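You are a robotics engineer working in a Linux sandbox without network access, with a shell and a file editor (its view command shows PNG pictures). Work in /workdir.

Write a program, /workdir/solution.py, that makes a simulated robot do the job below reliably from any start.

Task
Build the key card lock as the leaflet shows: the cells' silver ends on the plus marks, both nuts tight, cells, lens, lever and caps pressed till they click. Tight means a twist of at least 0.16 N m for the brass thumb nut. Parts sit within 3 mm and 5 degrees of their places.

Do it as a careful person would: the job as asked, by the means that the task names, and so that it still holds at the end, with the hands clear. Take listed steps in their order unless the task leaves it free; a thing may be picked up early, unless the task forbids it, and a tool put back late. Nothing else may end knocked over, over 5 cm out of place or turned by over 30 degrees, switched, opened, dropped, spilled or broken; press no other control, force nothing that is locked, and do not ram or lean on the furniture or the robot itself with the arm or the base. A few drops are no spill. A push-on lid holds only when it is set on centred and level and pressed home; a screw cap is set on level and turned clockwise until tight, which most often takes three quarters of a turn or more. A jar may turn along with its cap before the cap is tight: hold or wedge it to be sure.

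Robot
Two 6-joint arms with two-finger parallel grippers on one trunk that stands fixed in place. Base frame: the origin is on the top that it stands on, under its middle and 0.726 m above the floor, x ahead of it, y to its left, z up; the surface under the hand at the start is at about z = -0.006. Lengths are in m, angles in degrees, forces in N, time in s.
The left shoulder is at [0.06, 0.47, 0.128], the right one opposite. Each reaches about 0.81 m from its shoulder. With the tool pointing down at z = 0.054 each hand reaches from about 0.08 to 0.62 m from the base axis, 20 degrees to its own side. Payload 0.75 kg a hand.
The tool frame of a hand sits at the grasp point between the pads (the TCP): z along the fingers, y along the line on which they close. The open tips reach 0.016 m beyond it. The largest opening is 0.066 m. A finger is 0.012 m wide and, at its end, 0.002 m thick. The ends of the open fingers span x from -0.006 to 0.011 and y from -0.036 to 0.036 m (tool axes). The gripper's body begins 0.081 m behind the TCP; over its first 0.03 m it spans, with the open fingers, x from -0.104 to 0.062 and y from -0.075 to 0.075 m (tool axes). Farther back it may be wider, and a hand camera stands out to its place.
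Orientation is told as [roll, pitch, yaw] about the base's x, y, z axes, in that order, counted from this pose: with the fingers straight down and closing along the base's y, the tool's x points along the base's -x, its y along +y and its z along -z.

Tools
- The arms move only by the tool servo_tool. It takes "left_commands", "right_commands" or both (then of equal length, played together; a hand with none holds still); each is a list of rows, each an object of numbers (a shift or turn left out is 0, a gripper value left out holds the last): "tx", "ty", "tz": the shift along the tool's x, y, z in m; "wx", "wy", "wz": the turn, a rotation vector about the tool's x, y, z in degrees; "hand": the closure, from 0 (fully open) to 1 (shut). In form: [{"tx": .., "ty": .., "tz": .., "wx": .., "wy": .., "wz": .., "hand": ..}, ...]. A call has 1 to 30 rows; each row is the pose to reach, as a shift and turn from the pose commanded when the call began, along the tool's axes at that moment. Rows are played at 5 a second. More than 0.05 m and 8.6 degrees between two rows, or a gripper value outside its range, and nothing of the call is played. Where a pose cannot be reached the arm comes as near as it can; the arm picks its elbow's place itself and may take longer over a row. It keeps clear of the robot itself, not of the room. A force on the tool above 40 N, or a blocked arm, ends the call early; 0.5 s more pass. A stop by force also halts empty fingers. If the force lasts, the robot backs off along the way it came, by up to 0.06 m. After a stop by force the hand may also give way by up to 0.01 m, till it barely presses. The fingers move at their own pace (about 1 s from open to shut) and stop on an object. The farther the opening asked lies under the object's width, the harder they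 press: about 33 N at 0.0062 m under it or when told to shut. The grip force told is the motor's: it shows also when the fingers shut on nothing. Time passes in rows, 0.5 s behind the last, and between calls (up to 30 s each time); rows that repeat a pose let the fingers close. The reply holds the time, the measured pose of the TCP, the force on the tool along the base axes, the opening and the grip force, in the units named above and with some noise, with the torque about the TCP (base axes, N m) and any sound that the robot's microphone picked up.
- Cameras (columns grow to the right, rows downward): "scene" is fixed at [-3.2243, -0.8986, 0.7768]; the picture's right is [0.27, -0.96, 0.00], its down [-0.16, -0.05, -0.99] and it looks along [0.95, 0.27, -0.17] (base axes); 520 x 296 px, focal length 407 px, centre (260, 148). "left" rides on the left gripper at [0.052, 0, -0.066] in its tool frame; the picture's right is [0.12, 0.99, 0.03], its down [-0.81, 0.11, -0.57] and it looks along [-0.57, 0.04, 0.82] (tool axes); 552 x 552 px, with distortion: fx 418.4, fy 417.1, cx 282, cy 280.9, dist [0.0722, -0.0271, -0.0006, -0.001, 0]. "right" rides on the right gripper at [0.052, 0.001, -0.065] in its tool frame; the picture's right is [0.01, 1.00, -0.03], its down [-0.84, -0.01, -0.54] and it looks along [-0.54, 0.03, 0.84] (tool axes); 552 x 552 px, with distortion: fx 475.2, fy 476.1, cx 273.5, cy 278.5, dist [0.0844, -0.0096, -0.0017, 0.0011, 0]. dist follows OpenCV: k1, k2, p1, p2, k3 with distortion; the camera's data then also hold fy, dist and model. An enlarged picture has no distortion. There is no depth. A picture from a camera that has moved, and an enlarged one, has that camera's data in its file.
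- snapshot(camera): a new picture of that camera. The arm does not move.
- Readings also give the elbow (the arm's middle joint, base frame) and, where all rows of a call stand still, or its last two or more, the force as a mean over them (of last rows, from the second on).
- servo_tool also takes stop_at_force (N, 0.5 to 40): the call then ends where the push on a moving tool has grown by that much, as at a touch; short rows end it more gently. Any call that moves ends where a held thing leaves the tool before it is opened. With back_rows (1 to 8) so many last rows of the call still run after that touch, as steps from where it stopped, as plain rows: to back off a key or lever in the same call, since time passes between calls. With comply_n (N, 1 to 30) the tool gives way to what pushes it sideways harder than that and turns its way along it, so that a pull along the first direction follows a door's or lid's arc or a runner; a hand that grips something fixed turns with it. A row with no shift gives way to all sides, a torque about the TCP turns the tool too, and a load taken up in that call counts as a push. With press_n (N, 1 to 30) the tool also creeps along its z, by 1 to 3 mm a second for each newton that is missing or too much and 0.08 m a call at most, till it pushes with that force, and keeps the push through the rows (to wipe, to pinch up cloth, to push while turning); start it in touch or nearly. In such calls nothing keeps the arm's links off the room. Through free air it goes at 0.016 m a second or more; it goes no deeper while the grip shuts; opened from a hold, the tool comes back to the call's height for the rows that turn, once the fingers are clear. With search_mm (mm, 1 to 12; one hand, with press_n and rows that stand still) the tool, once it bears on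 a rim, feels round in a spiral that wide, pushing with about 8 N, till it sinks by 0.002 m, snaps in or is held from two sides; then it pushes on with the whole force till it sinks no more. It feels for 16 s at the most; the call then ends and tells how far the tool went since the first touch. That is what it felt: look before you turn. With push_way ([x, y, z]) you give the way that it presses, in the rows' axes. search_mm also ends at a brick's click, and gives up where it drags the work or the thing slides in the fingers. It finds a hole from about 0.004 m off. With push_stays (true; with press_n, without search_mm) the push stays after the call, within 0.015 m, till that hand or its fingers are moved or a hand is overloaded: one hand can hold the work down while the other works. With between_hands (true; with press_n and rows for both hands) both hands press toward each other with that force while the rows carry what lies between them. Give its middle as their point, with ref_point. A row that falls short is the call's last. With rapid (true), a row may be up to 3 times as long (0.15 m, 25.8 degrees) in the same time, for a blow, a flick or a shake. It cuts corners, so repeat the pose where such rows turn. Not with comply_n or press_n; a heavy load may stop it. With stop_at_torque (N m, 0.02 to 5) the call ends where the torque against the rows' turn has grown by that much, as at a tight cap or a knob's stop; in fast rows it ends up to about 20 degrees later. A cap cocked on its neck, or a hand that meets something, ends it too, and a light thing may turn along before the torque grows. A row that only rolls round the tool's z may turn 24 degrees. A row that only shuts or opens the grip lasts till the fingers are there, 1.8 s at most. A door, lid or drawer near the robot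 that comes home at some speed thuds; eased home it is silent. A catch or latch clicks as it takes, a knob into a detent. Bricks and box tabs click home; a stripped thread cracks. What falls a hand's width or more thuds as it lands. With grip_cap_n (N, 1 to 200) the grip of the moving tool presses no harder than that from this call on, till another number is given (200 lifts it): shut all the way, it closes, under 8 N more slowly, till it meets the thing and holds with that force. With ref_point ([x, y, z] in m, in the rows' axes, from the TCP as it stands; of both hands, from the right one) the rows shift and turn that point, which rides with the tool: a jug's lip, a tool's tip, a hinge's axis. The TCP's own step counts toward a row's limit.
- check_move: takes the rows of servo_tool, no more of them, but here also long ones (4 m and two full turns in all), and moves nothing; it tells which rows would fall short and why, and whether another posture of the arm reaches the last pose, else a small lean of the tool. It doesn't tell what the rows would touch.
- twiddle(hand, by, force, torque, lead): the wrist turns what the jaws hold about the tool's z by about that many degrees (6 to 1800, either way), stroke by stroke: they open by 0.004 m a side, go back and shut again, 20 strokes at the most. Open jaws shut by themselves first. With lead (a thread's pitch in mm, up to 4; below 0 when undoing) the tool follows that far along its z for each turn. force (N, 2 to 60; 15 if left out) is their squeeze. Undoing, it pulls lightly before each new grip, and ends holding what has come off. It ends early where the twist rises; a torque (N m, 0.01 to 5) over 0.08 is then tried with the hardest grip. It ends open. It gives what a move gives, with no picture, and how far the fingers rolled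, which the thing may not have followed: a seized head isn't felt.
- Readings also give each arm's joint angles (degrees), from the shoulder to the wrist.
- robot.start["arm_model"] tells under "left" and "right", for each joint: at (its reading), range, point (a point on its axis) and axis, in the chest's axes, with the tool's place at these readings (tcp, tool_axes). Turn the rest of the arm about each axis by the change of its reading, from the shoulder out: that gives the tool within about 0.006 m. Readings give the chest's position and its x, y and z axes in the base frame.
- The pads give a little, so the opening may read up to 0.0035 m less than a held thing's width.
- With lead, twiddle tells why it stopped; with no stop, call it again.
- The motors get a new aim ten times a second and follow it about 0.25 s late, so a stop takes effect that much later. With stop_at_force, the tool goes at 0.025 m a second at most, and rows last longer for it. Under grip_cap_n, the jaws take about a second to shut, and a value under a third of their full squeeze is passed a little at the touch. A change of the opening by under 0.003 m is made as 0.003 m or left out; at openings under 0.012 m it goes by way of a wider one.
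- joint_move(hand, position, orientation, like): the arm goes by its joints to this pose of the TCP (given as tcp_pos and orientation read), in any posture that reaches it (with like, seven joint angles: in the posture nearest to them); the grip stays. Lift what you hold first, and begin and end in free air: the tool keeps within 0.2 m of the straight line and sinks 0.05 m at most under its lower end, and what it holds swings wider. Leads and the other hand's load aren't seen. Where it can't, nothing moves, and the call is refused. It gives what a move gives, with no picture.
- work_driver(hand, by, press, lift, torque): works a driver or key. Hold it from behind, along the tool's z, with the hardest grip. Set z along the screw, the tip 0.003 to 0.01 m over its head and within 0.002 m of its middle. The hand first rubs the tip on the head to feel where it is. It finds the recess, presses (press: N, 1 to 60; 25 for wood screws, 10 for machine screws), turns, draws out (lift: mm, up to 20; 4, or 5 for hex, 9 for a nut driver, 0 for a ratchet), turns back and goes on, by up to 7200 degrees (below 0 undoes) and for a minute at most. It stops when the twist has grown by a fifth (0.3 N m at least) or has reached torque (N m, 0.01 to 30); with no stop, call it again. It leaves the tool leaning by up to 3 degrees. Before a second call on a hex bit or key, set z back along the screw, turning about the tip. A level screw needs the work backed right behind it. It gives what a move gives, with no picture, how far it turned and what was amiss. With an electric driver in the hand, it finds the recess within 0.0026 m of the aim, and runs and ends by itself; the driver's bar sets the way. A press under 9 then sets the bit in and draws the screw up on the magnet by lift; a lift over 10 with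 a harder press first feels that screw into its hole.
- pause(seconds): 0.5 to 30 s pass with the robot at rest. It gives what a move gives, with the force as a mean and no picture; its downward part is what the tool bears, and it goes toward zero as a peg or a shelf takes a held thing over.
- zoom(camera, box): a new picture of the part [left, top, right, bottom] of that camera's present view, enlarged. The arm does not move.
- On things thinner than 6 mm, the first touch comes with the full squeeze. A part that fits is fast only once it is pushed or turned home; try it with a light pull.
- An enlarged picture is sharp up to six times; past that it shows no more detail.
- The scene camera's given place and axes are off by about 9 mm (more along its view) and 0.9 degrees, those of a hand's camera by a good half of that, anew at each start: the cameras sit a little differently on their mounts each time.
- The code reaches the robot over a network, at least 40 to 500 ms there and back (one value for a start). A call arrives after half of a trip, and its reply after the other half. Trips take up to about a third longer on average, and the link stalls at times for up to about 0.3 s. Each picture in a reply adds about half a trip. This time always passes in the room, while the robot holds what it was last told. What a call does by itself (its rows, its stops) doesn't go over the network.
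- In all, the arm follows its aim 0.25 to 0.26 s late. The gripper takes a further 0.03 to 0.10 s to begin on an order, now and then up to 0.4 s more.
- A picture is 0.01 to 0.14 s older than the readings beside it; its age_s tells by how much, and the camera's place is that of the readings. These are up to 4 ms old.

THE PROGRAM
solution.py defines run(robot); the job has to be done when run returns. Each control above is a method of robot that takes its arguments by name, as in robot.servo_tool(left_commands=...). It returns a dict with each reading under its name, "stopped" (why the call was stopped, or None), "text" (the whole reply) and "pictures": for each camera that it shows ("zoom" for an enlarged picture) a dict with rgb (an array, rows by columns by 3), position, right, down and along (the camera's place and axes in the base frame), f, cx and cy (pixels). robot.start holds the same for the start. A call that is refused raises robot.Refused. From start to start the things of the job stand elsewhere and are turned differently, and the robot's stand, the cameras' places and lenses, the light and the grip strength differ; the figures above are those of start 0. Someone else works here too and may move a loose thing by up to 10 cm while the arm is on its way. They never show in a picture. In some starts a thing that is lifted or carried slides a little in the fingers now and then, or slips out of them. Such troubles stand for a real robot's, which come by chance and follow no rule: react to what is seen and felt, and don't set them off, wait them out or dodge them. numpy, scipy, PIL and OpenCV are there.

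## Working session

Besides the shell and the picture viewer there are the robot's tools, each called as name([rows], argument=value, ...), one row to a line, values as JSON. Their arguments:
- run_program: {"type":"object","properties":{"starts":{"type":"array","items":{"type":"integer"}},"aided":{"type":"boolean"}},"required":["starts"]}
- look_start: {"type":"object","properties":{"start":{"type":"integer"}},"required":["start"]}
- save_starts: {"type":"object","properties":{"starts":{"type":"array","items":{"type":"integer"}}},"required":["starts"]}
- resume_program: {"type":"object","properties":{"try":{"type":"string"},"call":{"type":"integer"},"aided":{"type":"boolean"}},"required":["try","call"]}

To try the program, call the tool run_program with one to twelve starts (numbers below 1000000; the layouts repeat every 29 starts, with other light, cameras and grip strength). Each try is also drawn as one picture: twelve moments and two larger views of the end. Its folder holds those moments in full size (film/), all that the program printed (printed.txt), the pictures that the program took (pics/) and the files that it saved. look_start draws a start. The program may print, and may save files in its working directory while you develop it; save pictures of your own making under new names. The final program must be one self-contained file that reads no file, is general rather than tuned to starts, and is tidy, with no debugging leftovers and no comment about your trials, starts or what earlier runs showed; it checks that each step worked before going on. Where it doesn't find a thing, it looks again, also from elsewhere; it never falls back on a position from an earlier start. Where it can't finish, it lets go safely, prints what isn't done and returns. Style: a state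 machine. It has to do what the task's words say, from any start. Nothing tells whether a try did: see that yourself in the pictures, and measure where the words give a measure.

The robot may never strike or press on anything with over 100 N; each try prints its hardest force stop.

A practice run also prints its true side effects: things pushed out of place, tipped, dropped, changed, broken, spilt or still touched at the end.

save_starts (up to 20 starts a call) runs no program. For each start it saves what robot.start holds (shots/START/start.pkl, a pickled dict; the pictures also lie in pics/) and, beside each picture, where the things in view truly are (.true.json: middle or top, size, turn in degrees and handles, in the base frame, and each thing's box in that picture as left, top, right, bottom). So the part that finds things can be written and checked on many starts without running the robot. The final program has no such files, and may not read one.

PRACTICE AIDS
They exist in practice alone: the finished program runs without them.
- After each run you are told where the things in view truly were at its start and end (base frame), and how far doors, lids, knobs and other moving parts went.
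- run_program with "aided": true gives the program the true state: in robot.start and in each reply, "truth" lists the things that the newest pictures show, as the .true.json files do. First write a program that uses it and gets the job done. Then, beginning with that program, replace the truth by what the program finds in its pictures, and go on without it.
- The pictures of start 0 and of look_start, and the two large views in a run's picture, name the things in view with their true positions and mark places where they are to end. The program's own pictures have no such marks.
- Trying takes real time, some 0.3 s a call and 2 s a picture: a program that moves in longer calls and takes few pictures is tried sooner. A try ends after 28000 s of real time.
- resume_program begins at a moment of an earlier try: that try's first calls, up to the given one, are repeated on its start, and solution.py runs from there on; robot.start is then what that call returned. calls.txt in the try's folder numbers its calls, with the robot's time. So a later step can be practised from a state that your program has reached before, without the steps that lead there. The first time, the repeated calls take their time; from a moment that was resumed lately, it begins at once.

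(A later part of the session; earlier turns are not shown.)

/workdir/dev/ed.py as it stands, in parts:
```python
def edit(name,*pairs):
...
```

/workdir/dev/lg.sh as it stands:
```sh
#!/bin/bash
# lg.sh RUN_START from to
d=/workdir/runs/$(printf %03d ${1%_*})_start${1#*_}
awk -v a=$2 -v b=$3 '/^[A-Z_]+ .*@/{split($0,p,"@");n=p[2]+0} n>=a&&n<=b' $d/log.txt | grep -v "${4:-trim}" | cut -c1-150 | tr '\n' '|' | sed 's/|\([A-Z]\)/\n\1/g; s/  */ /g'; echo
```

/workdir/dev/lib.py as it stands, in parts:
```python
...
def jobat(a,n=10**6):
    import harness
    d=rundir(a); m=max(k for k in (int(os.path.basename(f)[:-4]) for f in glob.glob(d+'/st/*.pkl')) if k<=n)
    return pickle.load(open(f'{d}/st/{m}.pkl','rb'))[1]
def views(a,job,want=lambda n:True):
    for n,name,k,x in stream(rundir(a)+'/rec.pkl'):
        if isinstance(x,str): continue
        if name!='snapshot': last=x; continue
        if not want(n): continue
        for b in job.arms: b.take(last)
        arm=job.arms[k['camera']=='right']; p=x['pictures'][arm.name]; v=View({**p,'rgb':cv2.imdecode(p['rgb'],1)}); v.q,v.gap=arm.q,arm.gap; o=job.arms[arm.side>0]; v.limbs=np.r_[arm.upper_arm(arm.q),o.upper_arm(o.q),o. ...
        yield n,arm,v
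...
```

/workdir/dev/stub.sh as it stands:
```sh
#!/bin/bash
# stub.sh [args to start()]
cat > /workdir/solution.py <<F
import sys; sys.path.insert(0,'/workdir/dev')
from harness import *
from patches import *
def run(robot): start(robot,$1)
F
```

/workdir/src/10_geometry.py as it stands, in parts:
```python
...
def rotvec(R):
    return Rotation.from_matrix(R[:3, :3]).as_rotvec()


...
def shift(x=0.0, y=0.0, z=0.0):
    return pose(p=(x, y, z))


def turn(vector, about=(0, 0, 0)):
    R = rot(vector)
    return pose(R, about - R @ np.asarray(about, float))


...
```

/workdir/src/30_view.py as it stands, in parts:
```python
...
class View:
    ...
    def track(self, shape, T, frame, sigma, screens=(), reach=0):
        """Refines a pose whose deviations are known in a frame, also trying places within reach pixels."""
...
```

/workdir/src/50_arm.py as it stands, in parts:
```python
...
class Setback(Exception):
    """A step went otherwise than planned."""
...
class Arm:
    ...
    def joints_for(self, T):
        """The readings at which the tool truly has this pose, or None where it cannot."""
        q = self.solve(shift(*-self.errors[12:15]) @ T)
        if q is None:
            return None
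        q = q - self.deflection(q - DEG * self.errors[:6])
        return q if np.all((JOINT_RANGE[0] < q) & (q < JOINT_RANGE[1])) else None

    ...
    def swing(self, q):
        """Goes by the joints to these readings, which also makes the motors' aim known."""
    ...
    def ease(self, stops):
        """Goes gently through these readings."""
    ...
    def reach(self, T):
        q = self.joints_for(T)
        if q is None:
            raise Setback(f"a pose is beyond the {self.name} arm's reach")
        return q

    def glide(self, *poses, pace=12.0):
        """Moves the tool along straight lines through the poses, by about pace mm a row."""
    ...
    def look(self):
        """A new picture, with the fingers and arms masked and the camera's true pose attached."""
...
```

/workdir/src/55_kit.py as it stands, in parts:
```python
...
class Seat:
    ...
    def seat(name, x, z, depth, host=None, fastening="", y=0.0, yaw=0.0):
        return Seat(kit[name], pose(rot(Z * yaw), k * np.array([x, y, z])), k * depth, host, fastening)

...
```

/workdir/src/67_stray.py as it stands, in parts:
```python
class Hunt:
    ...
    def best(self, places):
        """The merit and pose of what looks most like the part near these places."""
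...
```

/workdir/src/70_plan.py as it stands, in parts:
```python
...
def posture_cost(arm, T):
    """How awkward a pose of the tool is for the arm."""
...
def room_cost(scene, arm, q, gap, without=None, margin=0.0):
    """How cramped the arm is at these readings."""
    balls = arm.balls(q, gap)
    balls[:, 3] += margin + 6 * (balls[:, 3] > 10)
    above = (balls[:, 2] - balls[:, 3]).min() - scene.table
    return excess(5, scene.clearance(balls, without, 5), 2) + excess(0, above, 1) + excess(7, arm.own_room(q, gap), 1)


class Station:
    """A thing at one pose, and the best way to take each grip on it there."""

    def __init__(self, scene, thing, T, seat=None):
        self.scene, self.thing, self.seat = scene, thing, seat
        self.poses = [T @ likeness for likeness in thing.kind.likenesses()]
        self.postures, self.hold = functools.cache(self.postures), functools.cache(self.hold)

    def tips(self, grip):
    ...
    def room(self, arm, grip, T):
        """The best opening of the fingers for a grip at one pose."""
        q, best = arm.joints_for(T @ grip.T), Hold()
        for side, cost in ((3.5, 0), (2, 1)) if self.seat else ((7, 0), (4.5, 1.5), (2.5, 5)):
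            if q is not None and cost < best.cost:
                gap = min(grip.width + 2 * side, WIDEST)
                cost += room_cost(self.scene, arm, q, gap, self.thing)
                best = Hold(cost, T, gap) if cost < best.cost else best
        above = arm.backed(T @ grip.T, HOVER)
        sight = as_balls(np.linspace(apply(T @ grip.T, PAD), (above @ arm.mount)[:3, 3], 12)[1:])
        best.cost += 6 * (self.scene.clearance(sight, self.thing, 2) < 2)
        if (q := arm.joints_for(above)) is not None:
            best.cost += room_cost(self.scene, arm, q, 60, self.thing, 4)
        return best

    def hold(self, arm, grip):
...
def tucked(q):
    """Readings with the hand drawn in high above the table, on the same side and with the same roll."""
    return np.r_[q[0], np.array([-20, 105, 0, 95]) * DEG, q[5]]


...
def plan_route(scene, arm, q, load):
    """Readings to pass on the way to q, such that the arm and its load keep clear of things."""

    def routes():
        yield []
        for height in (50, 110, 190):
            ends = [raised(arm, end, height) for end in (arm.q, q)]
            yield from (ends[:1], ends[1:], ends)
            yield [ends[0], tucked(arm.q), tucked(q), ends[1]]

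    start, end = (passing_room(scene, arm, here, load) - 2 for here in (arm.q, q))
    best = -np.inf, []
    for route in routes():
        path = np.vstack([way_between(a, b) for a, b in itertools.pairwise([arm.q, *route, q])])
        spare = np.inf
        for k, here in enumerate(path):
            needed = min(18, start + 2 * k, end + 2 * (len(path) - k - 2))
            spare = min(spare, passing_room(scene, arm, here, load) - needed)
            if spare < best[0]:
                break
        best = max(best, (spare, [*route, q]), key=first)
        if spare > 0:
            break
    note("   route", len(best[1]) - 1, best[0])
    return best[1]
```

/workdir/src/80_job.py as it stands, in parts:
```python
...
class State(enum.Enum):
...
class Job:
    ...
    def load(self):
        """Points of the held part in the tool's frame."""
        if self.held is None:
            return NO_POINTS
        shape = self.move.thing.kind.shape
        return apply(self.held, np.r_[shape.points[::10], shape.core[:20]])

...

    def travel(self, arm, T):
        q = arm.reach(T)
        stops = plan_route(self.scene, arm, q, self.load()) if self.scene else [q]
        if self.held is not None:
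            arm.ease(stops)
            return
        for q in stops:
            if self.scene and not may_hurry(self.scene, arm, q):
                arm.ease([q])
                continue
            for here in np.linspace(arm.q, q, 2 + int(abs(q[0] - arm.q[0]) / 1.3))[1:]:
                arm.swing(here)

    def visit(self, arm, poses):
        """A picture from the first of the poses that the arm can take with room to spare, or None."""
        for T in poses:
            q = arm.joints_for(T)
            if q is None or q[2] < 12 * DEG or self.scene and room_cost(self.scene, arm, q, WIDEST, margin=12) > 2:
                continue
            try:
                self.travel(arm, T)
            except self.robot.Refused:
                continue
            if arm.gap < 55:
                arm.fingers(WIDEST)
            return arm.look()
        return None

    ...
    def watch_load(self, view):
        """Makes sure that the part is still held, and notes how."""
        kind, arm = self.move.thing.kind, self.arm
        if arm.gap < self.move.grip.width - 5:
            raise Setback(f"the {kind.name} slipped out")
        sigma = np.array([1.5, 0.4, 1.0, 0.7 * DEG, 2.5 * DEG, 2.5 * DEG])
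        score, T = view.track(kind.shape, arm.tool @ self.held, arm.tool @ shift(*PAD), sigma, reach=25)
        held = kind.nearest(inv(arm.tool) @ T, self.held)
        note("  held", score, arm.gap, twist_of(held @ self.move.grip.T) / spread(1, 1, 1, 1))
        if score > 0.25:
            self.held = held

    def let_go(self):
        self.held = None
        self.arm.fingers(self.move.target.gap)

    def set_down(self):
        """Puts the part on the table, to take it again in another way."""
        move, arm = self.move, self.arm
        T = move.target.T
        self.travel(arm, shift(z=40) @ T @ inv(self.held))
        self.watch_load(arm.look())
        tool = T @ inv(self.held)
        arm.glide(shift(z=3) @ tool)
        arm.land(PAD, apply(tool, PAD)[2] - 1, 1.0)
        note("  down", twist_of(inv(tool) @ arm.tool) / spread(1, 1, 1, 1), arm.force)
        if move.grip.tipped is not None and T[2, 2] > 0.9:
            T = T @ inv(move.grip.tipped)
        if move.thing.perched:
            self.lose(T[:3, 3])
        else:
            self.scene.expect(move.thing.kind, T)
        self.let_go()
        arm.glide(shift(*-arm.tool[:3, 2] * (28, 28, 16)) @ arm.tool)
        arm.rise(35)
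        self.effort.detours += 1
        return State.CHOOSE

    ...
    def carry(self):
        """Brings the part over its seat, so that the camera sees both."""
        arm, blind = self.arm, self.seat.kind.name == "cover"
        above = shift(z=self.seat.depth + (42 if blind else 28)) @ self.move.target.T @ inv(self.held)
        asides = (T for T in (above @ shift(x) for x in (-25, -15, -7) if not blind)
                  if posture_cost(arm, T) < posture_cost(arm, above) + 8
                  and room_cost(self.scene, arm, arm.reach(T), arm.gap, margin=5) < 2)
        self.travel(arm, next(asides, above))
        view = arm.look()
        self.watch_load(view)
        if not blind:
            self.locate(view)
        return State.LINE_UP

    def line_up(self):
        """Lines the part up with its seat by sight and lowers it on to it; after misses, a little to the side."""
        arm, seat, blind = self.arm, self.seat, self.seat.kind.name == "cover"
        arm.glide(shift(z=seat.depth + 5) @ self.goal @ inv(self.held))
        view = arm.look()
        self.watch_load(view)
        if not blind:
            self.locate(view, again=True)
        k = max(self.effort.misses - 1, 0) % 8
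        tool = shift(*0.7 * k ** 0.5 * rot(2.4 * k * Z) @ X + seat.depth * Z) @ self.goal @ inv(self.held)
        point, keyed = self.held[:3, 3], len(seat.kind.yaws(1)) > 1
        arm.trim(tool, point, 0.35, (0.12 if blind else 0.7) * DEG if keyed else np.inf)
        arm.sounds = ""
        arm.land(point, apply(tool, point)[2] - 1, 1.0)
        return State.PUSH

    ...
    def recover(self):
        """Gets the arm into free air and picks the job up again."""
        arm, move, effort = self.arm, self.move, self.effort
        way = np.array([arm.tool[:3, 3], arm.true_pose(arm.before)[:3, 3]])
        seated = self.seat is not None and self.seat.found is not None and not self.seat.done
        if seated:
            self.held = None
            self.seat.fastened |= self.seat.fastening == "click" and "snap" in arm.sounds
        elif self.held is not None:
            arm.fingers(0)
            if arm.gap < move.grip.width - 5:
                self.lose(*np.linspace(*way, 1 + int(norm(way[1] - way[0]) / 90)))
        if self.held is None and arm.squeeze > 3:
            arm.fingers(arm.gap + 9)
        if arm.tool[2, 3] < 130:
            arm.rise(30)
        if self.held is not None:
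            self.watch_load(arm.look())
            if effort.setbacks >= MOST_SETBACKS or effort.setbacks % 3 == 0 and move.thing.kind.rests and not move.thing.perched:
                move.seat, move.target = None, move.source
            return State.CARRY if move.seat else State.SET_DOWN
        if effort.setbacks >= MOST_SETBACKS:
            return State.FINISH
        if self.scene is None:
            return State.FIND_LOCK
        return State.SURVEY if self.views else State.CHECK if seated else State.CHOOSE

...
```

View /workdir/view/a.png

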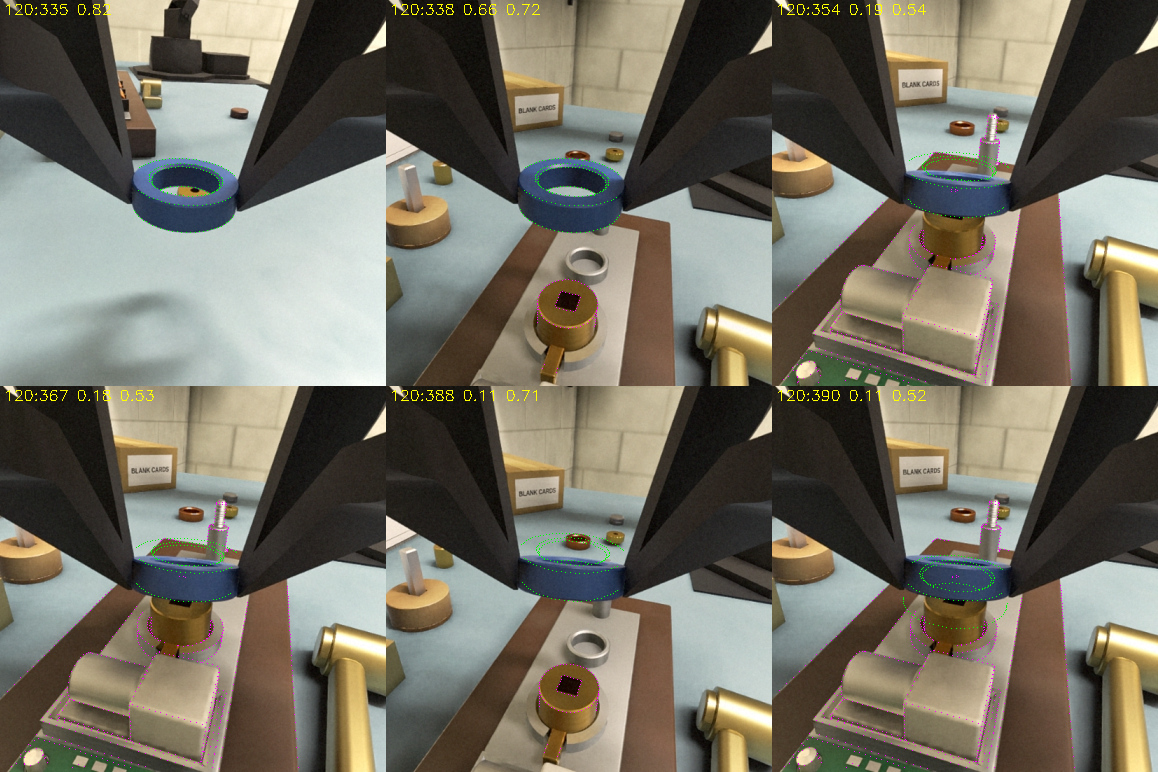

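```bash
cd /workdir/dev; cat > /tmp/h.py <<'E'
import re,glob,collections,numpy as np
D=collections.defaultdict(list)
for f in glob.glob('/workdir/runs/03[1-4]_*/log.txt'):
    k=None
    for l in open(f):
        m=re.match(r'([A-Z_]+) (.*) @',l)
        if m: k=m.group(2)
        if l.startswith('  held'): D[k].append(float(l.split()[1]))
for k,v in D.items(): print(k,len(v),np.percentile(v,[0,3,10,50,90]).round(2))
E
python /tmp/h.py; cat ../src/40_lock.py | sed -n 30,60p; cat ed.py patches.py
```

```text
cell 288 [0.2  0.51 0.54 0.63 0.76]
hub 70 [0.54 0.61 0.63 0.74 0.82]
motor 77 [0.35 0.41 0.45 0.55 0.69]
board 69 [0.45 0.52 0.54 0.65 0.72]
spring ring 83 [0.11 0.13 0.45 0.63 0.77]
coil 63 [0.54 0.59 0.61 0.71 0.79]
key cylinder 69 [0.48 0.54 0.58 0.66 0.82]
spindle 63 [0.62 0.63 0.67 0.79 0.84]
cover 70 [0.23 0.47 0.5  0.63 0.69]
nut 137 [0.52 0.53 0.57 0.66 0.79]
lever 102 [0.42 0.5  0.54 0.67 0.78]
keyhole cap 48 [0.42 0.44 0.47 0.57 0.74]
lens 48 [0.6  0.62 0.63 0.71 0.8 ]
lever cap 51 [0.42 0.48 0.53 0.65 0.83]
    for x in (-148.5, -32.5):
        s.line((x, -26, 0), (x, 26, 0))
    for (x, y), dx, dy in itertools.product(BAYS, (-18, 18), (-8.8, 8.8)):
        s.box(x + dx - 2.9, x + dx + 2.9, y + dy - 1.2, y + dy + 1.2, 2.3, 8.7, "ts")
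    s.pitch = 2.0
    for k in (-1, 1):
        s.tube(6, 0, 23.5, at=shift(k * STUD_X)).tube(3, 23.5, 38.4, at=shift(k * STUD_X), edges="ts")
        s.circle(4.9, -1.9, shift(k * 188.2))
        peg = shift(BOARD_X + k * 19, 17)
        s.tube(4.2, 0, 3.7, at=peg).tube(2, 3.7, 9.2, at=peg, edges="ts")
    s.box(BOARD_X - 20, BOARD_X + 20, -21, -15, 0, 3.7)
    x0, x1, y = MOTOR_X - 13, MOTOR_X + 13, 24
    for inset, z in ((0, 0), (0, 6), (1.4, 6), (2.6, 4.75), (2.6, 0)):
        s.rect(x0 + inset, x1 - inset, inset - y, y - inset, z)
        if inset and z:
            for wall in ((x0, x0 + inset, -y, y), (x1 - inset, x1, -y, y), (x0, x1, -y, inset - y), (x0, x1, y - inset, y)):
                s.box(*wall, 0, z, "")
    for x, radius, bore, top, gap in ((HUB_X, 18, 12.9, 5.9, 0.3), (KEY_X, 12, 8.95, 7.8, 0)):
        at = shift(x)
        s.tube(radius, 0, top, bore + 1, at, gap=gap).tube(radius, 0, top - 1, bore, at, "")
        s.circle(bore + 1, top, at, gap).circle(bore, top - 1, at, gap).circle(bore, 0, at, gap)
    return s


def lock_shape(bay_turns=()):
    s = body_shape()
    for (x, y), yaw in zip(BAYS, bay_turns):
        s.join(bay_shape(), pose(rot(Z * yaw), (x, y, 0)))
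    return s


def edit(name,*pairs):
    import glob
    p=glob.glob(f'/workdir/src/*{name}*.py')[0]; s=open(p).read()
    for pair in pairs:
        if len(pair)==3:
            a,b,new=pair; assert s.count(a)==1,(s.count(a),a); i=s.index(a); j=s.index(b,i) if b else len(s); s=s[:i]+new+s[j:]
        else:
            old,new=pair; assert s.count(old)==1,(s.count(old),old); s=s.replace(old,new)
    open(p,'w').write(s)
from lib import *
def rekit(job,state=None):
    sc=job.scene; kit=make_kit(sc.scale)
    for n,k in kit.items(): sc.kit[n].__dict__=k.__dict__
    for a,b in zip(sc.seats,make_seats(sc.kit,sc.scale,[yaw_of(s.T) for s in sc.seats[:4]])): a.T,a.depth=b.T,b.depth

def goto(name):
    def f(job,state): rekit(job); return State[name]
    return f
```

```bash
cd /workdir/dev; cat > /tmp/e.py <<'E'
from ed import edit
edit('80_job',
('''        """Makes sure that the part is still held, and notes how."""''','''        """Makes sure that the part is still held, and notes how; it may have swivelled between the pads."""'''),
('''        sigma = np.array([1.5, 0.4, 1.0, 0.7 * DEG, 2.5 * DEG, 2.5 * DEG])
        score, T = view.track(kind.shape, arm.tool @ self.held, arm.tool @ shift(*PAD), sigma, reach=25)
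''','''        sigma, tried = np.array([1.5, 0.4, 1.0, 0.7 * DEG, 2.5 * DEG, 2.5 * DEG]), []
        for angle in sorted(range(-60, 61, 5), key=abs):
            start = arm.tool @ turn(Y * angle * DEG, PAD) @ self.held
            tried.append(view.track(kind.shape, start, arm.tool @ shift(*PAD), sigma, reach=25))
            if tried[0][0] > 0.5:
                break
        score, T = max(tried, key=lambda found: found[0] + 0.1 * (found is tried[0]))
'''),
('''    def let_go(self):''','''    def askew(self):
        """Whether the part has moved so far in the fingers that the arm cannot well put it down as planned."""
        move = self.move
        planned, needed = (strain(self.scene, self.arm, move.target.T @ T, move.target.gap)
                           for T in (move.grip.T, inv(self.held)))
        return norm(rotvec(self.held @ move.grip.T)) > 5 * DEG and needed > planned + 12

    def put_back(self):
        self.move.seat, self.move.target = None, self.move.source
        return State.SET_DOWN

    def let_go(self):'''),
('''        self.travel(arm, shift(z=40) @ T @ inv(self.held))
        self.watch_load(arm.look())
        tool = T @ inv(self.held)
''','''        self.travel(arm, shift(z=40) @ T @ move.grip.T)
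        self.watch_load(arm.look())
        tool = T @ (move.grip.T if self.askew() else inv(self.held))
'''),
('''        arm, blind = self.arm, self.seat.kind.name == "cover"
        above =''','''        if self.askew():
            return self.put_back()
        arm, blind = self.arm, self.seat.kind.name == "cover"
        above ='''),
('''        arm, seat, blind = self.arm, self.seat, self.seat.kind.name == "cover"
        arm.glide(shift(z=seat.depth + 5) @ self.goal @ inv(self.held))
        view = arm.look()
        self.watch_load(view)
''','''        arm, seat, blind, before = self.arm, self.seat, self.seat.kind.name == "cover", self.held
        if self.askew():
            return self.put_back()
        arm.glide(shift(z=seat.depth + 5) @ self.goal @ inv(self.held))
        view = arm.look()
        self.watch_load(view)
        if norm(rotvec(self.held @ inv(before))) > 4 * DEG:
            raise Setback(f"the {seat.kind.name} has turned in the fingers")
'''),
('''                move.seat, move.target = None, move.source
            return State.CARRY''','''                return self.put_back()
            return State.CARRY'''),
('''    def travel(self, arm, T):
        q = arm.reach(T)
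        stops = plan_route(self.scene, arm, q, self.load()) if self.scene else [q]
        if self.held is not None:
            arm.ease(stops)
            return
''','''    def travel(self, arm, T, optional=False):
        """Takes the tool to a pose; an optional one only if the way is clear. Tells whether it went."""
        q = arm.reach(T)
        spare, stops = plan_route(self.scene, arm, q, self.load()) if self.scene else (0, [q])
        if optional and spare < -8:
            return False
        if self.held is not None:
            arm.ease(stops)
            return True
'''),
('''                arm.swing(here)
''','''                arm.swing(here)
        return True
'''),
('''            try:
                self.travel(arm, T)
            except''','''            try:
                if not self.travel(arm, T, optional=True):
                    continue
            except'''),
)
edit('70_plan',
('''class Station:''','''def strain(scene, arm, T, gap):
    """How awkward and cramped a pose of the tool is."""
    q = arm.joints_for(T)
    return np.inf if q is None else posture_cost(arm, T) + room_cost(scene, arm, q, gap)


class Station:'''),
('''    """Readings to pass on the way to q, such that the arm and its load keep clear of things."""''',
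 '''    """The room to spare, and readings to pass, on a way to q that keeps the arm and its load clear of things."""'''),
('''            yield [ends[0], tucked(arm.q), tucked(q), ends[1]]
''','''            yield [ends[0], tucked(arm.q), tucked(q), ends[1]]
            yield [ends[0], *(np.r_[-arm.side * 20 * DEG, tucked(end)[1:]] for end in (arm.q, q)), ends[1]]
'''),
('''    return best[1]
''','''    return best
'''))
E
python /tmp/e.py 2>&1 || PYTHONPATH=. python /tmp/e.py; grep -h "route" /workdir/runs/03[34]_*/log.txt | awk '{print $3}' | sort -n | head -40 | tr '\n' ' '; grep -h "route" /workdir/runs/03[34]_*/log.txt | wc -l; ./stub.sh "stop=lambda s,j:j.effort.setbacks>8 or j.effort.searches>1"; cat ../solution.py
```

```text
Traceback (most recent call last):
  File "/tmp/e.py", line 1, in <module>
    from ed import edit
ModuleNotFoundError: No module named 'ed'
-32.76 -19.46 -16.88 -13.67 -12.98 -10.04 -9.94 -9.08 -4.72 -4.71 -4.01 -3.34 -3.04 -0.97 0.00 0.01 0.02 0.04 0.05 0.11 0.27 0.33 0.34 0.46 0.54 0.57 0.59 0.61 0.64 0.64 0.75 0.80 0.85 0.85 0.90 0.92 0.99 1.01 1.04 1.04 1872
import sys; sys.path.insert(0,'/workdir/dev')
from harness import *
from patches import *
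def run(robot): start(robot,stop=lambda s,j:j.effort.setbacks>8 or j.effort.searches>1)
```

```bash
cd /workdir/dev; cat > t_held.py <<'E'
from lib import *
import lib,harness
lib.note=lambda *a: print(*a)
for x in sys.argv[1:]:
    a,n=x.split(':'); n=int(n); job=jobat(a,n-1)
    for m,arm,v in views(a,job,lambda m:m==n):
        t=time.time(); job.watch_load(v); print(x,job.move.thing.kind.name,time.time()-t,job.askew()); break
E
grep -B8 "held 0.[234]" /workdir/runs/03[34]_*/log.txt | awk -F'log.txt' '/  # /{split($2,p,"# ");n=p[2]} /held 0.[23]/{print $1,n,$2}' | cut -c15-120 | head; python t_held.py 34_120:354 34_120:367 34_120:390
```

```text
033_start116/ 277 :  held 0.39 17.60 [0.36 -0.04 -0.16 0.06 -0.04 0.35]
  held 0.512896002528769 36.6 [-4.05 -0.19  0.94 -0.91 19.07  0.58]
34_120:354 spring ring 0.43397974967956543 True
  held 0.5313692045370738 36.6 [-3.75 -0.14  2.16 -0.62 27.06  0.44]
34_120:367 spring ring 0.4179363250732422 True
  held 0.5519557561696824 36.6 [-4.3  -0.13  2.53 -0.52 27.37  0.38]
34_120:390 spring ring 0.43154096603393555 True
```

run_program(starts=[117,120,124,125,126,127,128])

```text
start 117: the program ran to its end; ended at 1756 s after 788 calls; force stops 0; side effects: none; picture: runs/035_start117/film.png
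truly, at the start (base frame, m): circuit board middle [0.476, 0.264, -0.002], turned 67.0 degrees; reader coil middle [0.143, 0.019, -0.004], turned 30.0 degrees; lock motor middle [0.078, -0.336, 0.0], turned 178.0 degrees; lever hub middle [0.442, -0.417, 0.0], turned 15.0 degrees; spring ring middle [0.201, 0.472, -0.004], turned 53.0 degrees; key cylinder middle [0.202, -0.32, 0.003], turned -32.0 degrees; lock cover middle [0.391, -0.048, 0.008], turned 85.0 degrees; orange lock cell middle [0.61, 0.378, -0.002], turned 108.0 degrees; orange lock cell middle [0.405, 0.208, -0.002], turned 60.0 degrees; orange lock cell middle [0.222, -0.389, -0.002], turned -23.0 degrees; orange lock cell middle [0.521, 0.416, -0.002], turned 134.0 degrees; brass thumb nut middle [0.015, -0.315, -0.002], turned -31.0 degrees; brass thumb nut middle [0.045, -0.214, -0.002], turned 124.0 degrees; reader lens middle [0.248, 0.4, -0.003], turned -40.0 degrees; keyhole cap middle [0.324, 0.329, -0.003], turned 111.0 degrees; door lever middle [0.389, -0.302, 0.003], turned 135.0 degrees
truly, at the end (base frame, m): lock cover middle [0.274, 0.039, 0.039], turned -100.0 degrees; brass thumb nut middle [0.245, -0.123, 0.059], turned 163.0 degrees; brass thumb nut middle [0.303, 0.202, 0.059], turned -47.0 degrees; reader lens middle [0.274, 0.04, 0.058], turned 155.0 degrees; keyhole cap middle [0.252, -0.084, 0.058], turned 161.0 degrees; door lever middle [0.208, -0.035, 0.072], turned -99.0 degrees; lever cap middle [0.259, -0.044, 0.093], turned 136.0 degrees; carton of blank cards middle [0.434, -0.537, 0.022], turned -86.0 degrees; wooden spindle holder middle [0.143, -0.242, 0.002], turned -102.0 degrees; carton of spare cells middle [0.603, 0.541, 0.022], turned -82.0 degrees
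The lock is built.
sim 1756 real 2263 cpu 184

start 120: the program ran to its end; ended at 1967 s after 977 calls; force stops 1, the hardest at 47 N; side effects: none; picture: runs/035_start120/film.png
truly, at the start (base frame, m): circuit board middle [0.077, 0.266, 0.005], turned -51.0 degrees; reader coil middle [0.296, -0.431, 0.004], turned 122.0 degrees; lock motor middle [0.452, 0.295, 0.007], turned 8.0 degrees; lever hub middle [0.239, -0.392, 0.007], turned 139.0 degrees; spring ring middle [0.23, 0.237, 0.004], turned -33.0 degrees; square spindle middle [0.374, -0.253, 0.027], turned -17.0 degrees; key cylinder middle [0.407, -0.33, 0.009], turned -78.0 degrees; lock cover middle [0.373, -0.037, 0.014], turned -91.0 degrees; orange lock cell middle [0.297, 0.192, 0.005], turned -51.0 degrees; orange lock cell middle [0.292, 0.353, 0.005], turned -122.0 degrees; orange lock cell middle [0.385, 0.22, 0.005], turned 84.0 degrees; brass thumb nut middle [0.254, -0.456, 0.005], turned -36.0 degrees; brass thumb nut middle [0.199, 0.166, 0.005], turned -33.0 degrees; reader lens middle [0.496, -0.504, 0.004], turned 90.0 degrees; keyhole cap middle [0.262, -0.54, 0.004], turned -139.0 degrees; door lever middle [0.174, -0.166, 0.009], turned 80.0 degrees
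truly, at the end (base frame, m): lock cover middle [0.247, -0.105, 0.042], turned -92.0 degrees; brass thumb nut middle [0.243, -0.254, 0.06], turned -122.0 degrees; brass thumb nut middle [0.252, 0.046, 0.06], turned 153.0 degrees; reader lens middle [0.247, -0.104, 0.06], turned 30.0 degrees; keyhole cap middle [0.243, -0.218, 0.06], turned -136.0 degrees; door lever middle [0.198, -0.179, 0.072], turned -93.0 degrees; lever cap middle [0.244, -0.181, 0.091], turned 27.0 degrees; carton of spare cells middle [0.481, 0.433, 0.03], turned -76.0 degrees; wooden spindle holder middle [0.374, -0.253, 0.009], turned -92.0 degrees; carton of blank cards middle [0.491, -0.62, 0.03], turned -127.0 degrees; card lock leaflet middle [0.558, -0.196, 0.121], turned -87.0 degrees
pick: the right arm stopped: out of reach
pick: the right arm stopped: stopped in row 6 (right hand): the held thing left the tool; the commanded pose is now the measured one
pick: the fingers missed the hub
pick: the fingers missed the hub
pick: the right arm stopped: stopped in row 1 (right hand): the force on the tool passed its limit at 47 N (the readings are from after the stop); the commanded pose is now the measured one
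pick: the right arm stopped: stopped in row 5 (right hand): the held thing left the tool; the commanded pose is now the measured one
line_up: the spring ring has turned in the fingers
The lock is built.
sim 1967 real 2708 cpu 561

start 124: the program ran to its end; ended at 1582 s after 792 calls; force stops 0; side effects: none; picture: runs/035_start124/film.png
truly, at the start (base frame, m): reader coil middle [0.616, 0.393, -0.001], turned -62.0 degrees; lock motor middle [0.491, -0.124, 0.002], turned -68.0 degrees; lever hub middle [0.465, 0.286, 0.002], turned -37.0 degrees; spring ring middle [0.369, 0.405, -0.001], turned -76.0 degrees; key cylinder middle [0.332, 0.002, 0.004], turned 171.0 degrees; lock cover middle [0.428, 0.08, 0.01], turned -101.0 degrees; orange lock cell middle [0.494, -0.235, 0.0], turned -2.0 degrees; door lever middle [0.364, -0.193, 0.004], turned -100.0 degrees; card lock leaflet middle [0.605, 0.117, 0.122], turned -92.0 degrees; carton of spare cells middle [0.567, 0.567, 0.023], turned -140.0 degrees
truly, at the end (base frame, m): lock cover middle [0.291, 0.1, 0.038], turned -99.0 degrees; brass thumb nut middle [0.269, -0.051, 0.056], turned 18.0 degrees; reader lens middle [0.291, 0.101, 0.056], turned 22.0 degrees; keyhole cap middle [0.274, -0.013, 0.055], turned -13.0 degrees; door lever middle [0.233, 0.032, 0.068], turned -99.0 degrees; lever cap middle [0.279, 0.024, 0.087], turned -45.0 degrees; carton of blank cards middle [0.517, -0.442, 0.026], turned -90.0 degrees; carton of spare cells middle [0.567, 0.567, 0.023], turned -140.0 degrees
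The lock is built.
sim 1582 real 2129 cpu 188

start 125: the program ran to its end; ended at 1993 s after 962 calls; force stops 0; side effects: none; picture: runs/035_start125/film.png
truly, at the start (base frame, m): lock motor middle [0.189, -0.287, -0.001], turned -163.0 degrees; lever hub middle [0.241, -0.38, -0.001], turned -46.0 degrees; square spindle middle [0.363, -0.271, 0.02], turned 27.0 degrees; key cylinder middle [0.393, -0.339, 0.001], turned 30.0 degrees; lock cover middle [0.447, -0.019, 0.007], turned -81.0 degrees; brass thumb nut middle [0.253, 0.214, -0.003], turned 14.0 degrees; brass thumb nut middle [0.326, 0.341, -0.003], turned 54.0 degrees; reader lens middle [0.379, -0.524, -0.003], turned -15.0 degrees; door lever middle [0.496, -0.406, 0.002], turned -174.0 degrees; lever cap middle [0.424, -0.214, -0.004], turned -106.0 degrees; wooden spindle holder middle [0.363, -0.271, 0.001], turned -71.0 degrees; card lock leaflet middle [0.632, -0.013, 0.132], turned -85.0 degrees
truly, at the end (base frame, m): lock cover middle [0.303, -0.035, 0.036], turned -85.0 degrees; reader lens middle [0.303, -0.033, 0.054], turned 172.0 degrees; door lever middle [0.262, -0.114, 0.066], turned -89.0 degrees; carton of spare cells middle [0.453, 0.515, 0.019], turned -79.0 degrees; wooden spindle holder middle [0.362, -0.271, 0.001], turned -69.0 degrees; carton of blank cards middle [0.628, -0.508, 0.022], turned -56.0 degrees
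line_up: the motor has turned in the fingers
pick: the right arm stopped: stopped in row 6 (right hand): the held thing left the tool; the commanded pose is now the measured one
carry: the right arm stopped: stopped in row 7 (right hand): the held thing left the tool; the commanded pose is now the measured one
set_down: the right arm stopped: stopped in row 15 (right hand): the held thing left the tool; the commanded pose is now the measured one
The lock is built.
sim 1993 real 2609 cpu 346

start 126: the program ran to its end; ended at 1573 s after 780 calls; force stops 0; side effects: none; picture: runs/035_start126/film.png
truly, at the start (base frame, m): circuit board middle [0.237, 0.338, 0.002], turned -134.0 degrees; reader coil middle [0.41, 0.388, 0.0], turned -1.0 degrees; lock motor middle [0.266, -0.375, 0.004], turned 28.0 degrees; lever hub middle [0.348, 0.345, 0.003], turned -143.0 degrees; spring ring middle [0.172, -0.341, 0.0], turned -96.0 degrees; lock cover middle [0.462, 0.083, 0.011], turned 78.0 degrees; orange lock cell middle [0.423, 0.467, 0.001], turned -53.0 degrees; orange lock cell middle [0.304, 0.297, 0.001], turned 142.0 degrees; orange lock cell middle [0.528, 0.302, 0.001], turned 29.0 degrees; orange lock cell middle [0.448, -0.206, 0.001], turned 30.0 degrees; brass thumb nut middle [0.185, 0.075, 0.001], turned 120.0 degrees; brass thumb nut middle [0.182, -0.158, 0.001], turned 16.0 degrees; reader lens middle [0.352, -0.226, 0.001], turned 123.0 degrees; keyhole cap middle [0.372, 0.44, 0.0], turned -92.0 degrees; door lever middle [0.526, -0.397, 0.006], turned 101.0 degrees; lever cap middle [0.098, -0.161, 0.0], turned 0.0 degrees
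truly, at the end (base frame, m): lock cover middle [0.319, 0.02, 0.039], turned -97.0 degrees; brass thumb nut middle [0.338, 0.169, 0.057], turned -73.0 degrees; brass thumb nut middle [0.301, -0.13, 0.057], turned 124.0 degrees; reader lens middle [0.319, 0.022, 0.057], turned 145.0 degrees; keyhole cap middle [0.305, -0.092, 0.056], turned -158.0 degrees; door lever middle [0.263, -0.047, 0.069], turned -100.0 degrees; lever cap middle [0.309, -0.056, 0.088], turned 83.0 degrees; wooden spindle holder middle [0.254, -0.255, 0.005], turned -91.0 degrees; carton of blank cards middle [0.456, -0.533, 0.026], turned -90.0 degrees; carton of spare cells middle [0.602, 0.525, 0.026], turned -76.0 degrees
inspect: the spring ring is not where it was
The lock is built.
sim 1573 real 2138 cpu 177

start 127: the program ran to its end; ended at 1838 s after 828 calls; force stops 0; side effects: none; picture: runs/035_start127/film.png
truly, at the start (base frame, m): circuit board middle [0.499, 0.476, -0.002], turned 0.0 degrees; reader coil middle [0.344, -0.162, -0.004], turned 95.0 degrees; lock motor middle [0.357, 0.366, 0.0], turned -67.0 degrees; lever hub middle [0.039, -0.095, 0.0], turned 46.0 degrees; spring ring middle [0.072, -0.267, -0.004], turned 40.0 degrees; key cylinder middle [0.099, 0.038, 0.002], turned 161.0 degrees; lock cover middle [0.386, 0.151, 0.008], turned -96.0 degrees; orange lock cell middle [0.207, 0.477, -0.003], turned -158.0 degrees; orange lock cell middle [0.062, -0.341, -0.003], turned -175.0 degrees; orange lock cell middle [0.223, 0.567, -0.003], turned -134.0 degrees; orange lock cell middle [0.198, -0.369, -0.003], turned -168.0 degrees; brass thumb nut middle [0.592, 0.364, -0.002], turned 86.0 degrees; brass thumb nut middle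 [0.178, -0.183, -0.002], turned 83.0 degrees; reader lens middle [0.192, 0.088, -0.003], turned -108.0 degrees; keyhole cap middle [0.136, 0.187, -0.003], turned -10.0 degrees; door lever middle [0.259, -0.237, 0.002], turned 175.0 degrees
truly, at the end (base frame, m): lock cover middle [0.267, 0.09, 0.038], turned -94.0 degrees; brass thumb nut middle [0.279, 0.251, 0.058], turned -93.0 degrees; brass thumb nut middle [0.257, -0.073, 0.058], turned -105.0 degrees; reader lens middle [0.267, 0.091, 0.057], turned -171.0 degrees; keyhole cap middle [0.259, -0.032, 0.057], turned -180.0 degrees; door lever middle [0.212, -0.003, 0.07], turned -78.0 degrees; lever cap middle [0.261, 0.008, 0.091], turned -4.0 degrees; carton of blank cards middle [0.496, -0.428, 0.019], turned -136.0 degrees; carton of spare cells middle [0.575, 0.583, 0.021], turned -134.0 degrees
pick: the cell has moved
inspect: the cell is not where it was
The lock is built.
sim 1838 real 2386 cpu 221

start 128: the program ran to its end; ended at 1878 s after 886 calls; force stops 0; side effects: none; picture: runs/035_start128/film.png
truly, at the start (base frame, m): circuit board middle [0.471, 0.414, -0.001], turned -93.0 degrees; reader coil middle [0.528, -0.197, -0.003], turned -146.0 degrees; lock motor middle [0.195, 0.316, 0.001], turned 107.0 degrees; lever hub middle [0.308, -0.269, 0.0], turned 140.0 degrees; spring ring middle [0.454, -0.331, -0.003], turned 100.0 degrees; square spindle middle [0.236, -0.135, 0.021], turned -58.0 degrees; key cylinder middle [0.21, -0.32, 0.003], turned -27.0 degrees; lock cover middle [0.41, 0.033, 0.008], turned -97.0 degrees; orange lock cell middle [0.046, 0.332, -0.002], turned -120.0 degrees; orange lock cell middle [0.36, 0.254, -0.002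], turned 38.0 degrees; orange lock cell middle [0.318, 0.385, -0.002], turned -21.0 degrees; orange lock cell middle [0.305, -0.337, -0.002], turned -84.0 degrees; brass thumb nut middle [0.317, 0.514, -0.002], turned -173.0 degrees; brass thumb nut middle [0.085, 0.138, -0.002], turned -118.0 degrees; reader lens middle [0.307, 0.345, -0.002], turned -73.0 degrees; keyhole cap middle [0.254, -0.299, -0.003], turned -144.0 degrees
truly, at the end (base frame, m): lock cover middle [0.28, 0.051, 0.037], turned -81.0 degrees; brass thumb nut middle [0.303, -0.102, 0.055], turned -88.0 degrees; brass thumb nut middle [0.257, 0.203, 0.055], turned 175.0 degrees; reader lens middle [0.28, 0.053, 0.055], turned 88.0 degrees; keyhole cap middle [0.298, -0.064, 0.054], turned 154.0 degrees; door lever middle [0.245, -0.033, 0.067], turned -82.0 degrees; lever cap middle [0.292, -0.026, 0.087], turned 88.0 degrees; carton of spare cells middle [0.447, 0.569, 0.019], turned -123.0 degrees; wooden spindle holder middle [0.235, -0.135, 0.002], turned -73.0 degrees; carton of blank cards middle [0.616, -0.387, 0.023], turned -47.0 degrees
pick: the cell has moved
inspect: the cell is not where it was
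carry: the right arm stopped: stopped in row 1 (right hand): the held thing left the tool; the commanded pose is now the measured one
pick: the right arm stopped: stopped in row 6 (right hand): the held thing left the tool; the commanded pose is now the measured one
inspect: the lens is not where it was
The lock is built.
sim 1878 real 2554 cpu 382
```

```bash
cd /workdir/dev; grep -n "CHOOSE.*@" ../runs/035_start127/log.txt | tail -8; ./lg.sh 35_127 680 830 "trim\|route\|off" | cut -c1-900
```

```text
821:CHOOSE cover @508 t=1082
891:CHOOSE nut @580 t=1280
973:CHOOSE nut @656 t=1469
996:CHOOSE lever @674 t=1508
1081:CHOOSE lever @733 t=1632
1130:CHOOSE keyhole cap @763 t=1692
1180:CHOOSE lens @796 t=1773
1230:CHOOSE lever cap @826 t=1832
CARRY lever @685 t=1526| # 688| held 0.52 27.00 [-1.84 -0.09 1.62 -0.2 1.63 -0.77]| located 0.53 0.74 [-1.46 -0.01 -0.01] [1.55 -1.17 -0.02]
LINE_UP lever @688 t=1535| # 690| held 0.53 27.00 [-1.98 -0.05 1.89 -0.19 1.6 -0.76]| located 0.57 0.00 [-1.4 0.49 -0.07] [1.55 -1.17 -0.02]
PUSH lever @694 t=1548| push 2.00 [0.21 -0.13 27.3 ] [-0.85 -0.03 0.09] [-1. -2. -0.7] 27.00| push 2.00 [-0.85 -0.13 18.31] [-0.63 0.11 0.14] [1.8 4.7 -1.6] 27.00| push 2.00 [-1.15 -2.1 7.39] [-0.68 0.22 0.24] [-1.2 -2.2 -3.4] 27.00| push 2.00 [-0.61 -0.63 -0.4 ] [-0.04 0.07 0.05] [1. 2. 7.7] 27.00| push 2.00 [-0.54 -0.38 -0.56] [0.01 0.05 0.05] [-1.2 -0.2 7.2] 27.00| push 4.67 [-0.83 -0.38 -0.46] [-0.02 0.07 -0.07] [0.5 -0.7 7.5] 27.00| push 8.22 [-0.9 -0.46 -0.71] [-0.01 0.17 0.09] [0.1 2.7 14. ] 27.00| push 12.96 [-1.27 -0.96 -1.71] [-0.07 0.17 -0.05] [-0.8 0.4 12.5] 27.00| push 19.28 [-0.61 -0.93 -2.07] [-0.01 0.16 -0.14] [1.7 4.1 14.5] 27.00| push 27.71 [-0.74 -1.31 -2.41] [-0.12 0.09 -0.06] [3.4 7.6 20.4] 27.00
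PRESS lever @706 t=1575| # 711| located 0.64 0.00 [-0.91 0.18 0.84] [1.56 -1.16 -0.02]| measured 0.69 [2.62 -2.36 3.31 13.57 0.88 -2.75]| glided [0.19 -0.67 2.23]| landed [0.2 -0.39 -0.72]| # 717| located 0.61 0.00 [-0.99 0.09 0.69] [1.56 -1.16 -0.03]| measured 0.58 [0.09 0.4 0.98 0.52 0.35 -1.42]| askew -1.42 [-1.6 2. 5.8]| # 719| located 0.63 0.00 [-1.03 0.31 0.75] [1.56 -1.16 -0.03]| measured 0.59 [0.02 0.35 0.94 0.88 0.24 -2.74]| askew -2.73 [-1.2 4.1 4.3]| # 721| located 0.62 0.00 [-1.06 0.45 0.74] [1.56 -1.16 -0.03]| measured 0.58 [0.46 0.29 0.91 0.53 1.22 -1.76]| askew -1.75 [-1. 2.1 9.7]| # 723| located 0.60 0.00 [-1.17 0.39 0.83] [1.56 -1.16 -0.03]| measured 0.58 [0.46 0.25 0.96 1.11 0.42 -2.36]| askew -2.36 [-0.5 4.1 6.1]| press 4 [0.32 1.01 0.26] [-0.2 2.4 8. ]| press 8 [0.39 0.95 0.31] [-1.2 3.3 12.4]| SOUND heard: snap| press 15 [0.14 0.98 -0.75] [-0.1 -0.6 17.8]
CHECK lever @728 t=1626| # 731| # 733| located 0.70 0.00 [-1.02 0.4 0.94] [1.56 -1.17 -0.02]| measured 0.32 [0.14 -0.07 -0.09 -0.48 0.01 1.33]| located 0.57 0.00 [-0.34 -0.75 1.22] [1.54 -1.18 -0.01]| measured 0.39 [-0.41 -0.02 0.47 0.28 0.17 -0.97]| sits lever 0.39 [-0.1 -0.22 0.72] [0.28 0.17 -0.97] True
CHOOSE lever @733 t=1632| plan keyhole cap left cost 2 (0,2) gaps 38,31 from [134. 185.] to seat lean 0
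INSPECT keyhole cap @733 t=1632| # 736| seen keyhole cap 0.83 [0.13 -1.28 1.25 0.05 -0.21 -0. ]
PICK keyhole cap @736 t=1639| # 739| close 0.68 [1.09 0.56 -0.25 -0.03 -0.1 0.02]| glided [-0.15 -0.33 0.79]| landed [-0.15 -0.33 0.79]| gripped 22.90 23.93 [-0.1 -0.27 -0.14 0.03 -0.1 -0.11] [-0.6 -1.4 2.3]| # 743| held 0.66 22.90 [0.01 0.06 0.47 0.07 0.04 -0.11]
CARRY keyhole cap @743 t=1650| # 746| held 0.62 22.90 [0. 0.08 0.49 -0.02 0.08 -0.11]| located 0.55 0.63 [-1.14 -0.4 0.24] [-0.05 0.02 0.13]
LINE_UP keyhole cap @746 t=1659| # 748| held 0.58 22.90 [0.01 0.08 0.5 0.02 0.08 -0.11]| located 0.54 0.73 [-1.03 -0.16 0.27] [-0.12 0.07 0.15]
PUSH keyhole cap @751 t=1669| push 2.00 [0.15 -0.45 3.26] [0.73 0.06 0.16] [-0.6 2.8 0.7] 22.90| push 2.00 [-0.1 -0.47 0.67] [-0.23 -0.08 -0.17] [2.6 -6.2 2.7] 22.90| push 2.00 [-0.64 0.13 0.8 ] [0.05 0.03 0.01] [-1.5 4.2 3.3] 22.90| push 4.67 [0.21 -0.42 0.54] [-0.04 -0.12 0.01] [-2.2 3.9 9.1] 22.90| SOUND heard: snap| push 8.22 [-0.06 -0.25 -0.44] [-0.03 -0.08 -0.19] [-0.9 -1. 15.2] 22.90
CHECK keyhole cap @758 t=1684| # 761| # 763| located 0.56 0.89 [-0.76 -0.22 1.15] [-0.22 0.54 0.16]| measured 0.59 [-0.2 -0.21 0.19 0.1 -0.35 0. ]| located 0.55 0.80 [-1.24 -0.47 1.9 ] [-0.31 0.64 0.06]| measured 0.71 [-0.48 0.28 -0.14 0.22 0.35 0. ]| sits keyhole cap 0.71 [-0.32 -0.21 0.18] [0.1 -0.35 0. ] True
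CHOOSE keyhole cap @763 t=1692| plan lens left cost 12 (7,6) gaps 56,49 from [195. 87.] to seat lean 20
INSPECT lens @763 t=1692| # 768| seen lens 0.76 [3.14 1.87 2.96 -0.15 -0.09 -0. ]
PICK lens @768 t=1708| # 771| close 0.87 [0.17 0.21 -0.26 -0.09 -0.05 0.04]| glided [-0.44 0.51 0.24]| landed [-0.44 0.51 0.24]| gripped 40.60 41.87 [0.9 0.29 -0.37 -0.01 0.04 -0.02] [-0.6 1. 2. ]| # 775| held 0.85 40.60 [0.71 0.03 -0.04 0.19 -0.58 0.05]
CARRY lens @775 t=1719| # 779| held 0.83 40.60 [0.72 0.03 -0.02 0.27 -0.78 0.08]| located 0.84 0.86 [-1.72 0.15 0.26] [0.14 0.7 0.55]
LINE_UP lens @779 t=1740| # 781| held 0.86 40.60 [0.71 0.02 -0.01 0.24 -0.82 0.07]| located 0.84 0.90 [-2.04 0.22 -0.22] [0.1 0.67 0.63]
PUSH lens @783 t=1748| push 2.00 [-0.03 0.01 3.5 ] [0.59 0.8 -0.07] [-1.5 1.5 -0.1] 40.60| push 2.00 [0.57 -0.36 0.92] [-0.09 0.24 0.05] [1. 0.5 11. ] 40.60| push 2.00 [0.65 -0.39 0.95] [-0.21 0.19 0.16] [-0.8 3.6 14.7] 40.60| push 4.67 [0.49 -0.58 0.7 ] [-0.21 -0.24 0.24] [-0.1 2.8 14.2] 40.60| push 8.22 [0.12 -0.14 0.9 ] [-0.27 0.09 0.13] [0.9 -1.3 16. ] 40.60| SOUND heard: snap| push 12.96 [0.24 -0.07 -0.2 ] [-0.11 0.03 0.53] [2.3 -4.2 17.9] 40.60
CHECK lens @791 t=1766| # 794| # 796| located 0.64 0.92 [-0.67 0.16 0.47] [-0.06 0.57 0.7 ]| measured 0.71 [-0.09 0.35 -0.44 -0.32 -0.27 -0. ]| located 0.55 0.73 [0.46 -0.19 -0.29] [-0.37 0.61 0.67]| measured 0.67 [-0.94 0.09 0.73 -0.31 0.81 0. ]| sits lens 0.71 [-0.63 0.01 0.79] [-0.32 -0.27 -0. ] True
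CHOOSE lens @796 t=1773| plan lever cap left cost 0 (0,0) gaps 42,35 from [438. 466.] to seat lean 0
INSPECT lever cap @796 t=1773| # 799| seen lever cap 0.76 [-1.13 1.33 -1.37 0.04 -0.08 -0. ]
PICK lever cap @799 t=1780| # 802| close 0.71 [0.74 -0. 0.35 -0.02 -0.13 -0.01]| glided [-0.05 -0.48 0.56]| landed [-0.05 -0.48 0.56]| gripped 27.00 27.91 [0.79 -0.5 -0.31 0.04 0.09 0.01] [0.5 1. 9.4]| # 806| held 0.67 27.00 [1.06 0.05 -0.19 0.04 0.09 0.01]
CARRY lever cap @806 t=1790| # 808| held 0.63 27.00 [1. 0.06 -0.03 0. 0.36 0.01]| located 0.68 0.79 [-0.93 0.36 0.12] [-0.02 -0.05 0.01]
LINE_UP lever cap @808 t=1796| # 810| held 0.65 27.00 [1. 0.04 -0.02 0. 0.34 0.01]| located 0.60 0.38 [-1.1 0.41 -0.03] [-0.05 -0.01 0.03]
PUSH lever cap @812 t=1804| push 2.00 [-0.6 0.07 3.36] [0.42 0.53 0.19] [-0.2 4.1 0.3] 27.00| push 2.00 [0.49 -0.64 1.17] [-0.2 -0.03 -0.05] [1.8 -3.2 9.2] 27.00| push 2.00 [0.43 -0.66 1.2 ] [-0.29 -0.02 -0.04] [-1. 0.8 12.7] 27.00| push 4.67 [0.18 -0.32 1.02] [-0.11 -0.27 -0.19] [0. 0.4 13.4] 27.00| push 8.22 [0.14 0.09 1.09] [-0.19 -0.01 0.1 ] [1.2 -1.9 15.5] 27.00| push 12.96 [-0.14 0. 1.06] [-0.16 -0.06 -0.18] [1.3 -1.9 17.8] 27.00| SOUND heard: snap| push 19.28 [0.01 -0.3 0.15] [-0.35 -0.13 0.02] [3.6 -8.5 19.3] 27.00
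CHECK lever cap @821 t=1824| # 824| # 826| located 0.59 0.10 [-0.72 0.14 1.25] [-0.05 -0.01 0.03]| measured 0.49 [0.26 -0.12 -0.31 0.16 0.24 0. ]| located 0.55 0.24 [-1. -0.13 1.94] [-0.05 -0.01 0.03]| measured 0.66 [0.05 0.52 -0.51 -0.2 0.47 0. ]| sits lever cap 0.66 [0.18 -0.16 -0.06] [0.16 0.24 0. ] True
CHOOSE lever cap @826 t=1832
FINISH lever cap @826 t=1832|
```

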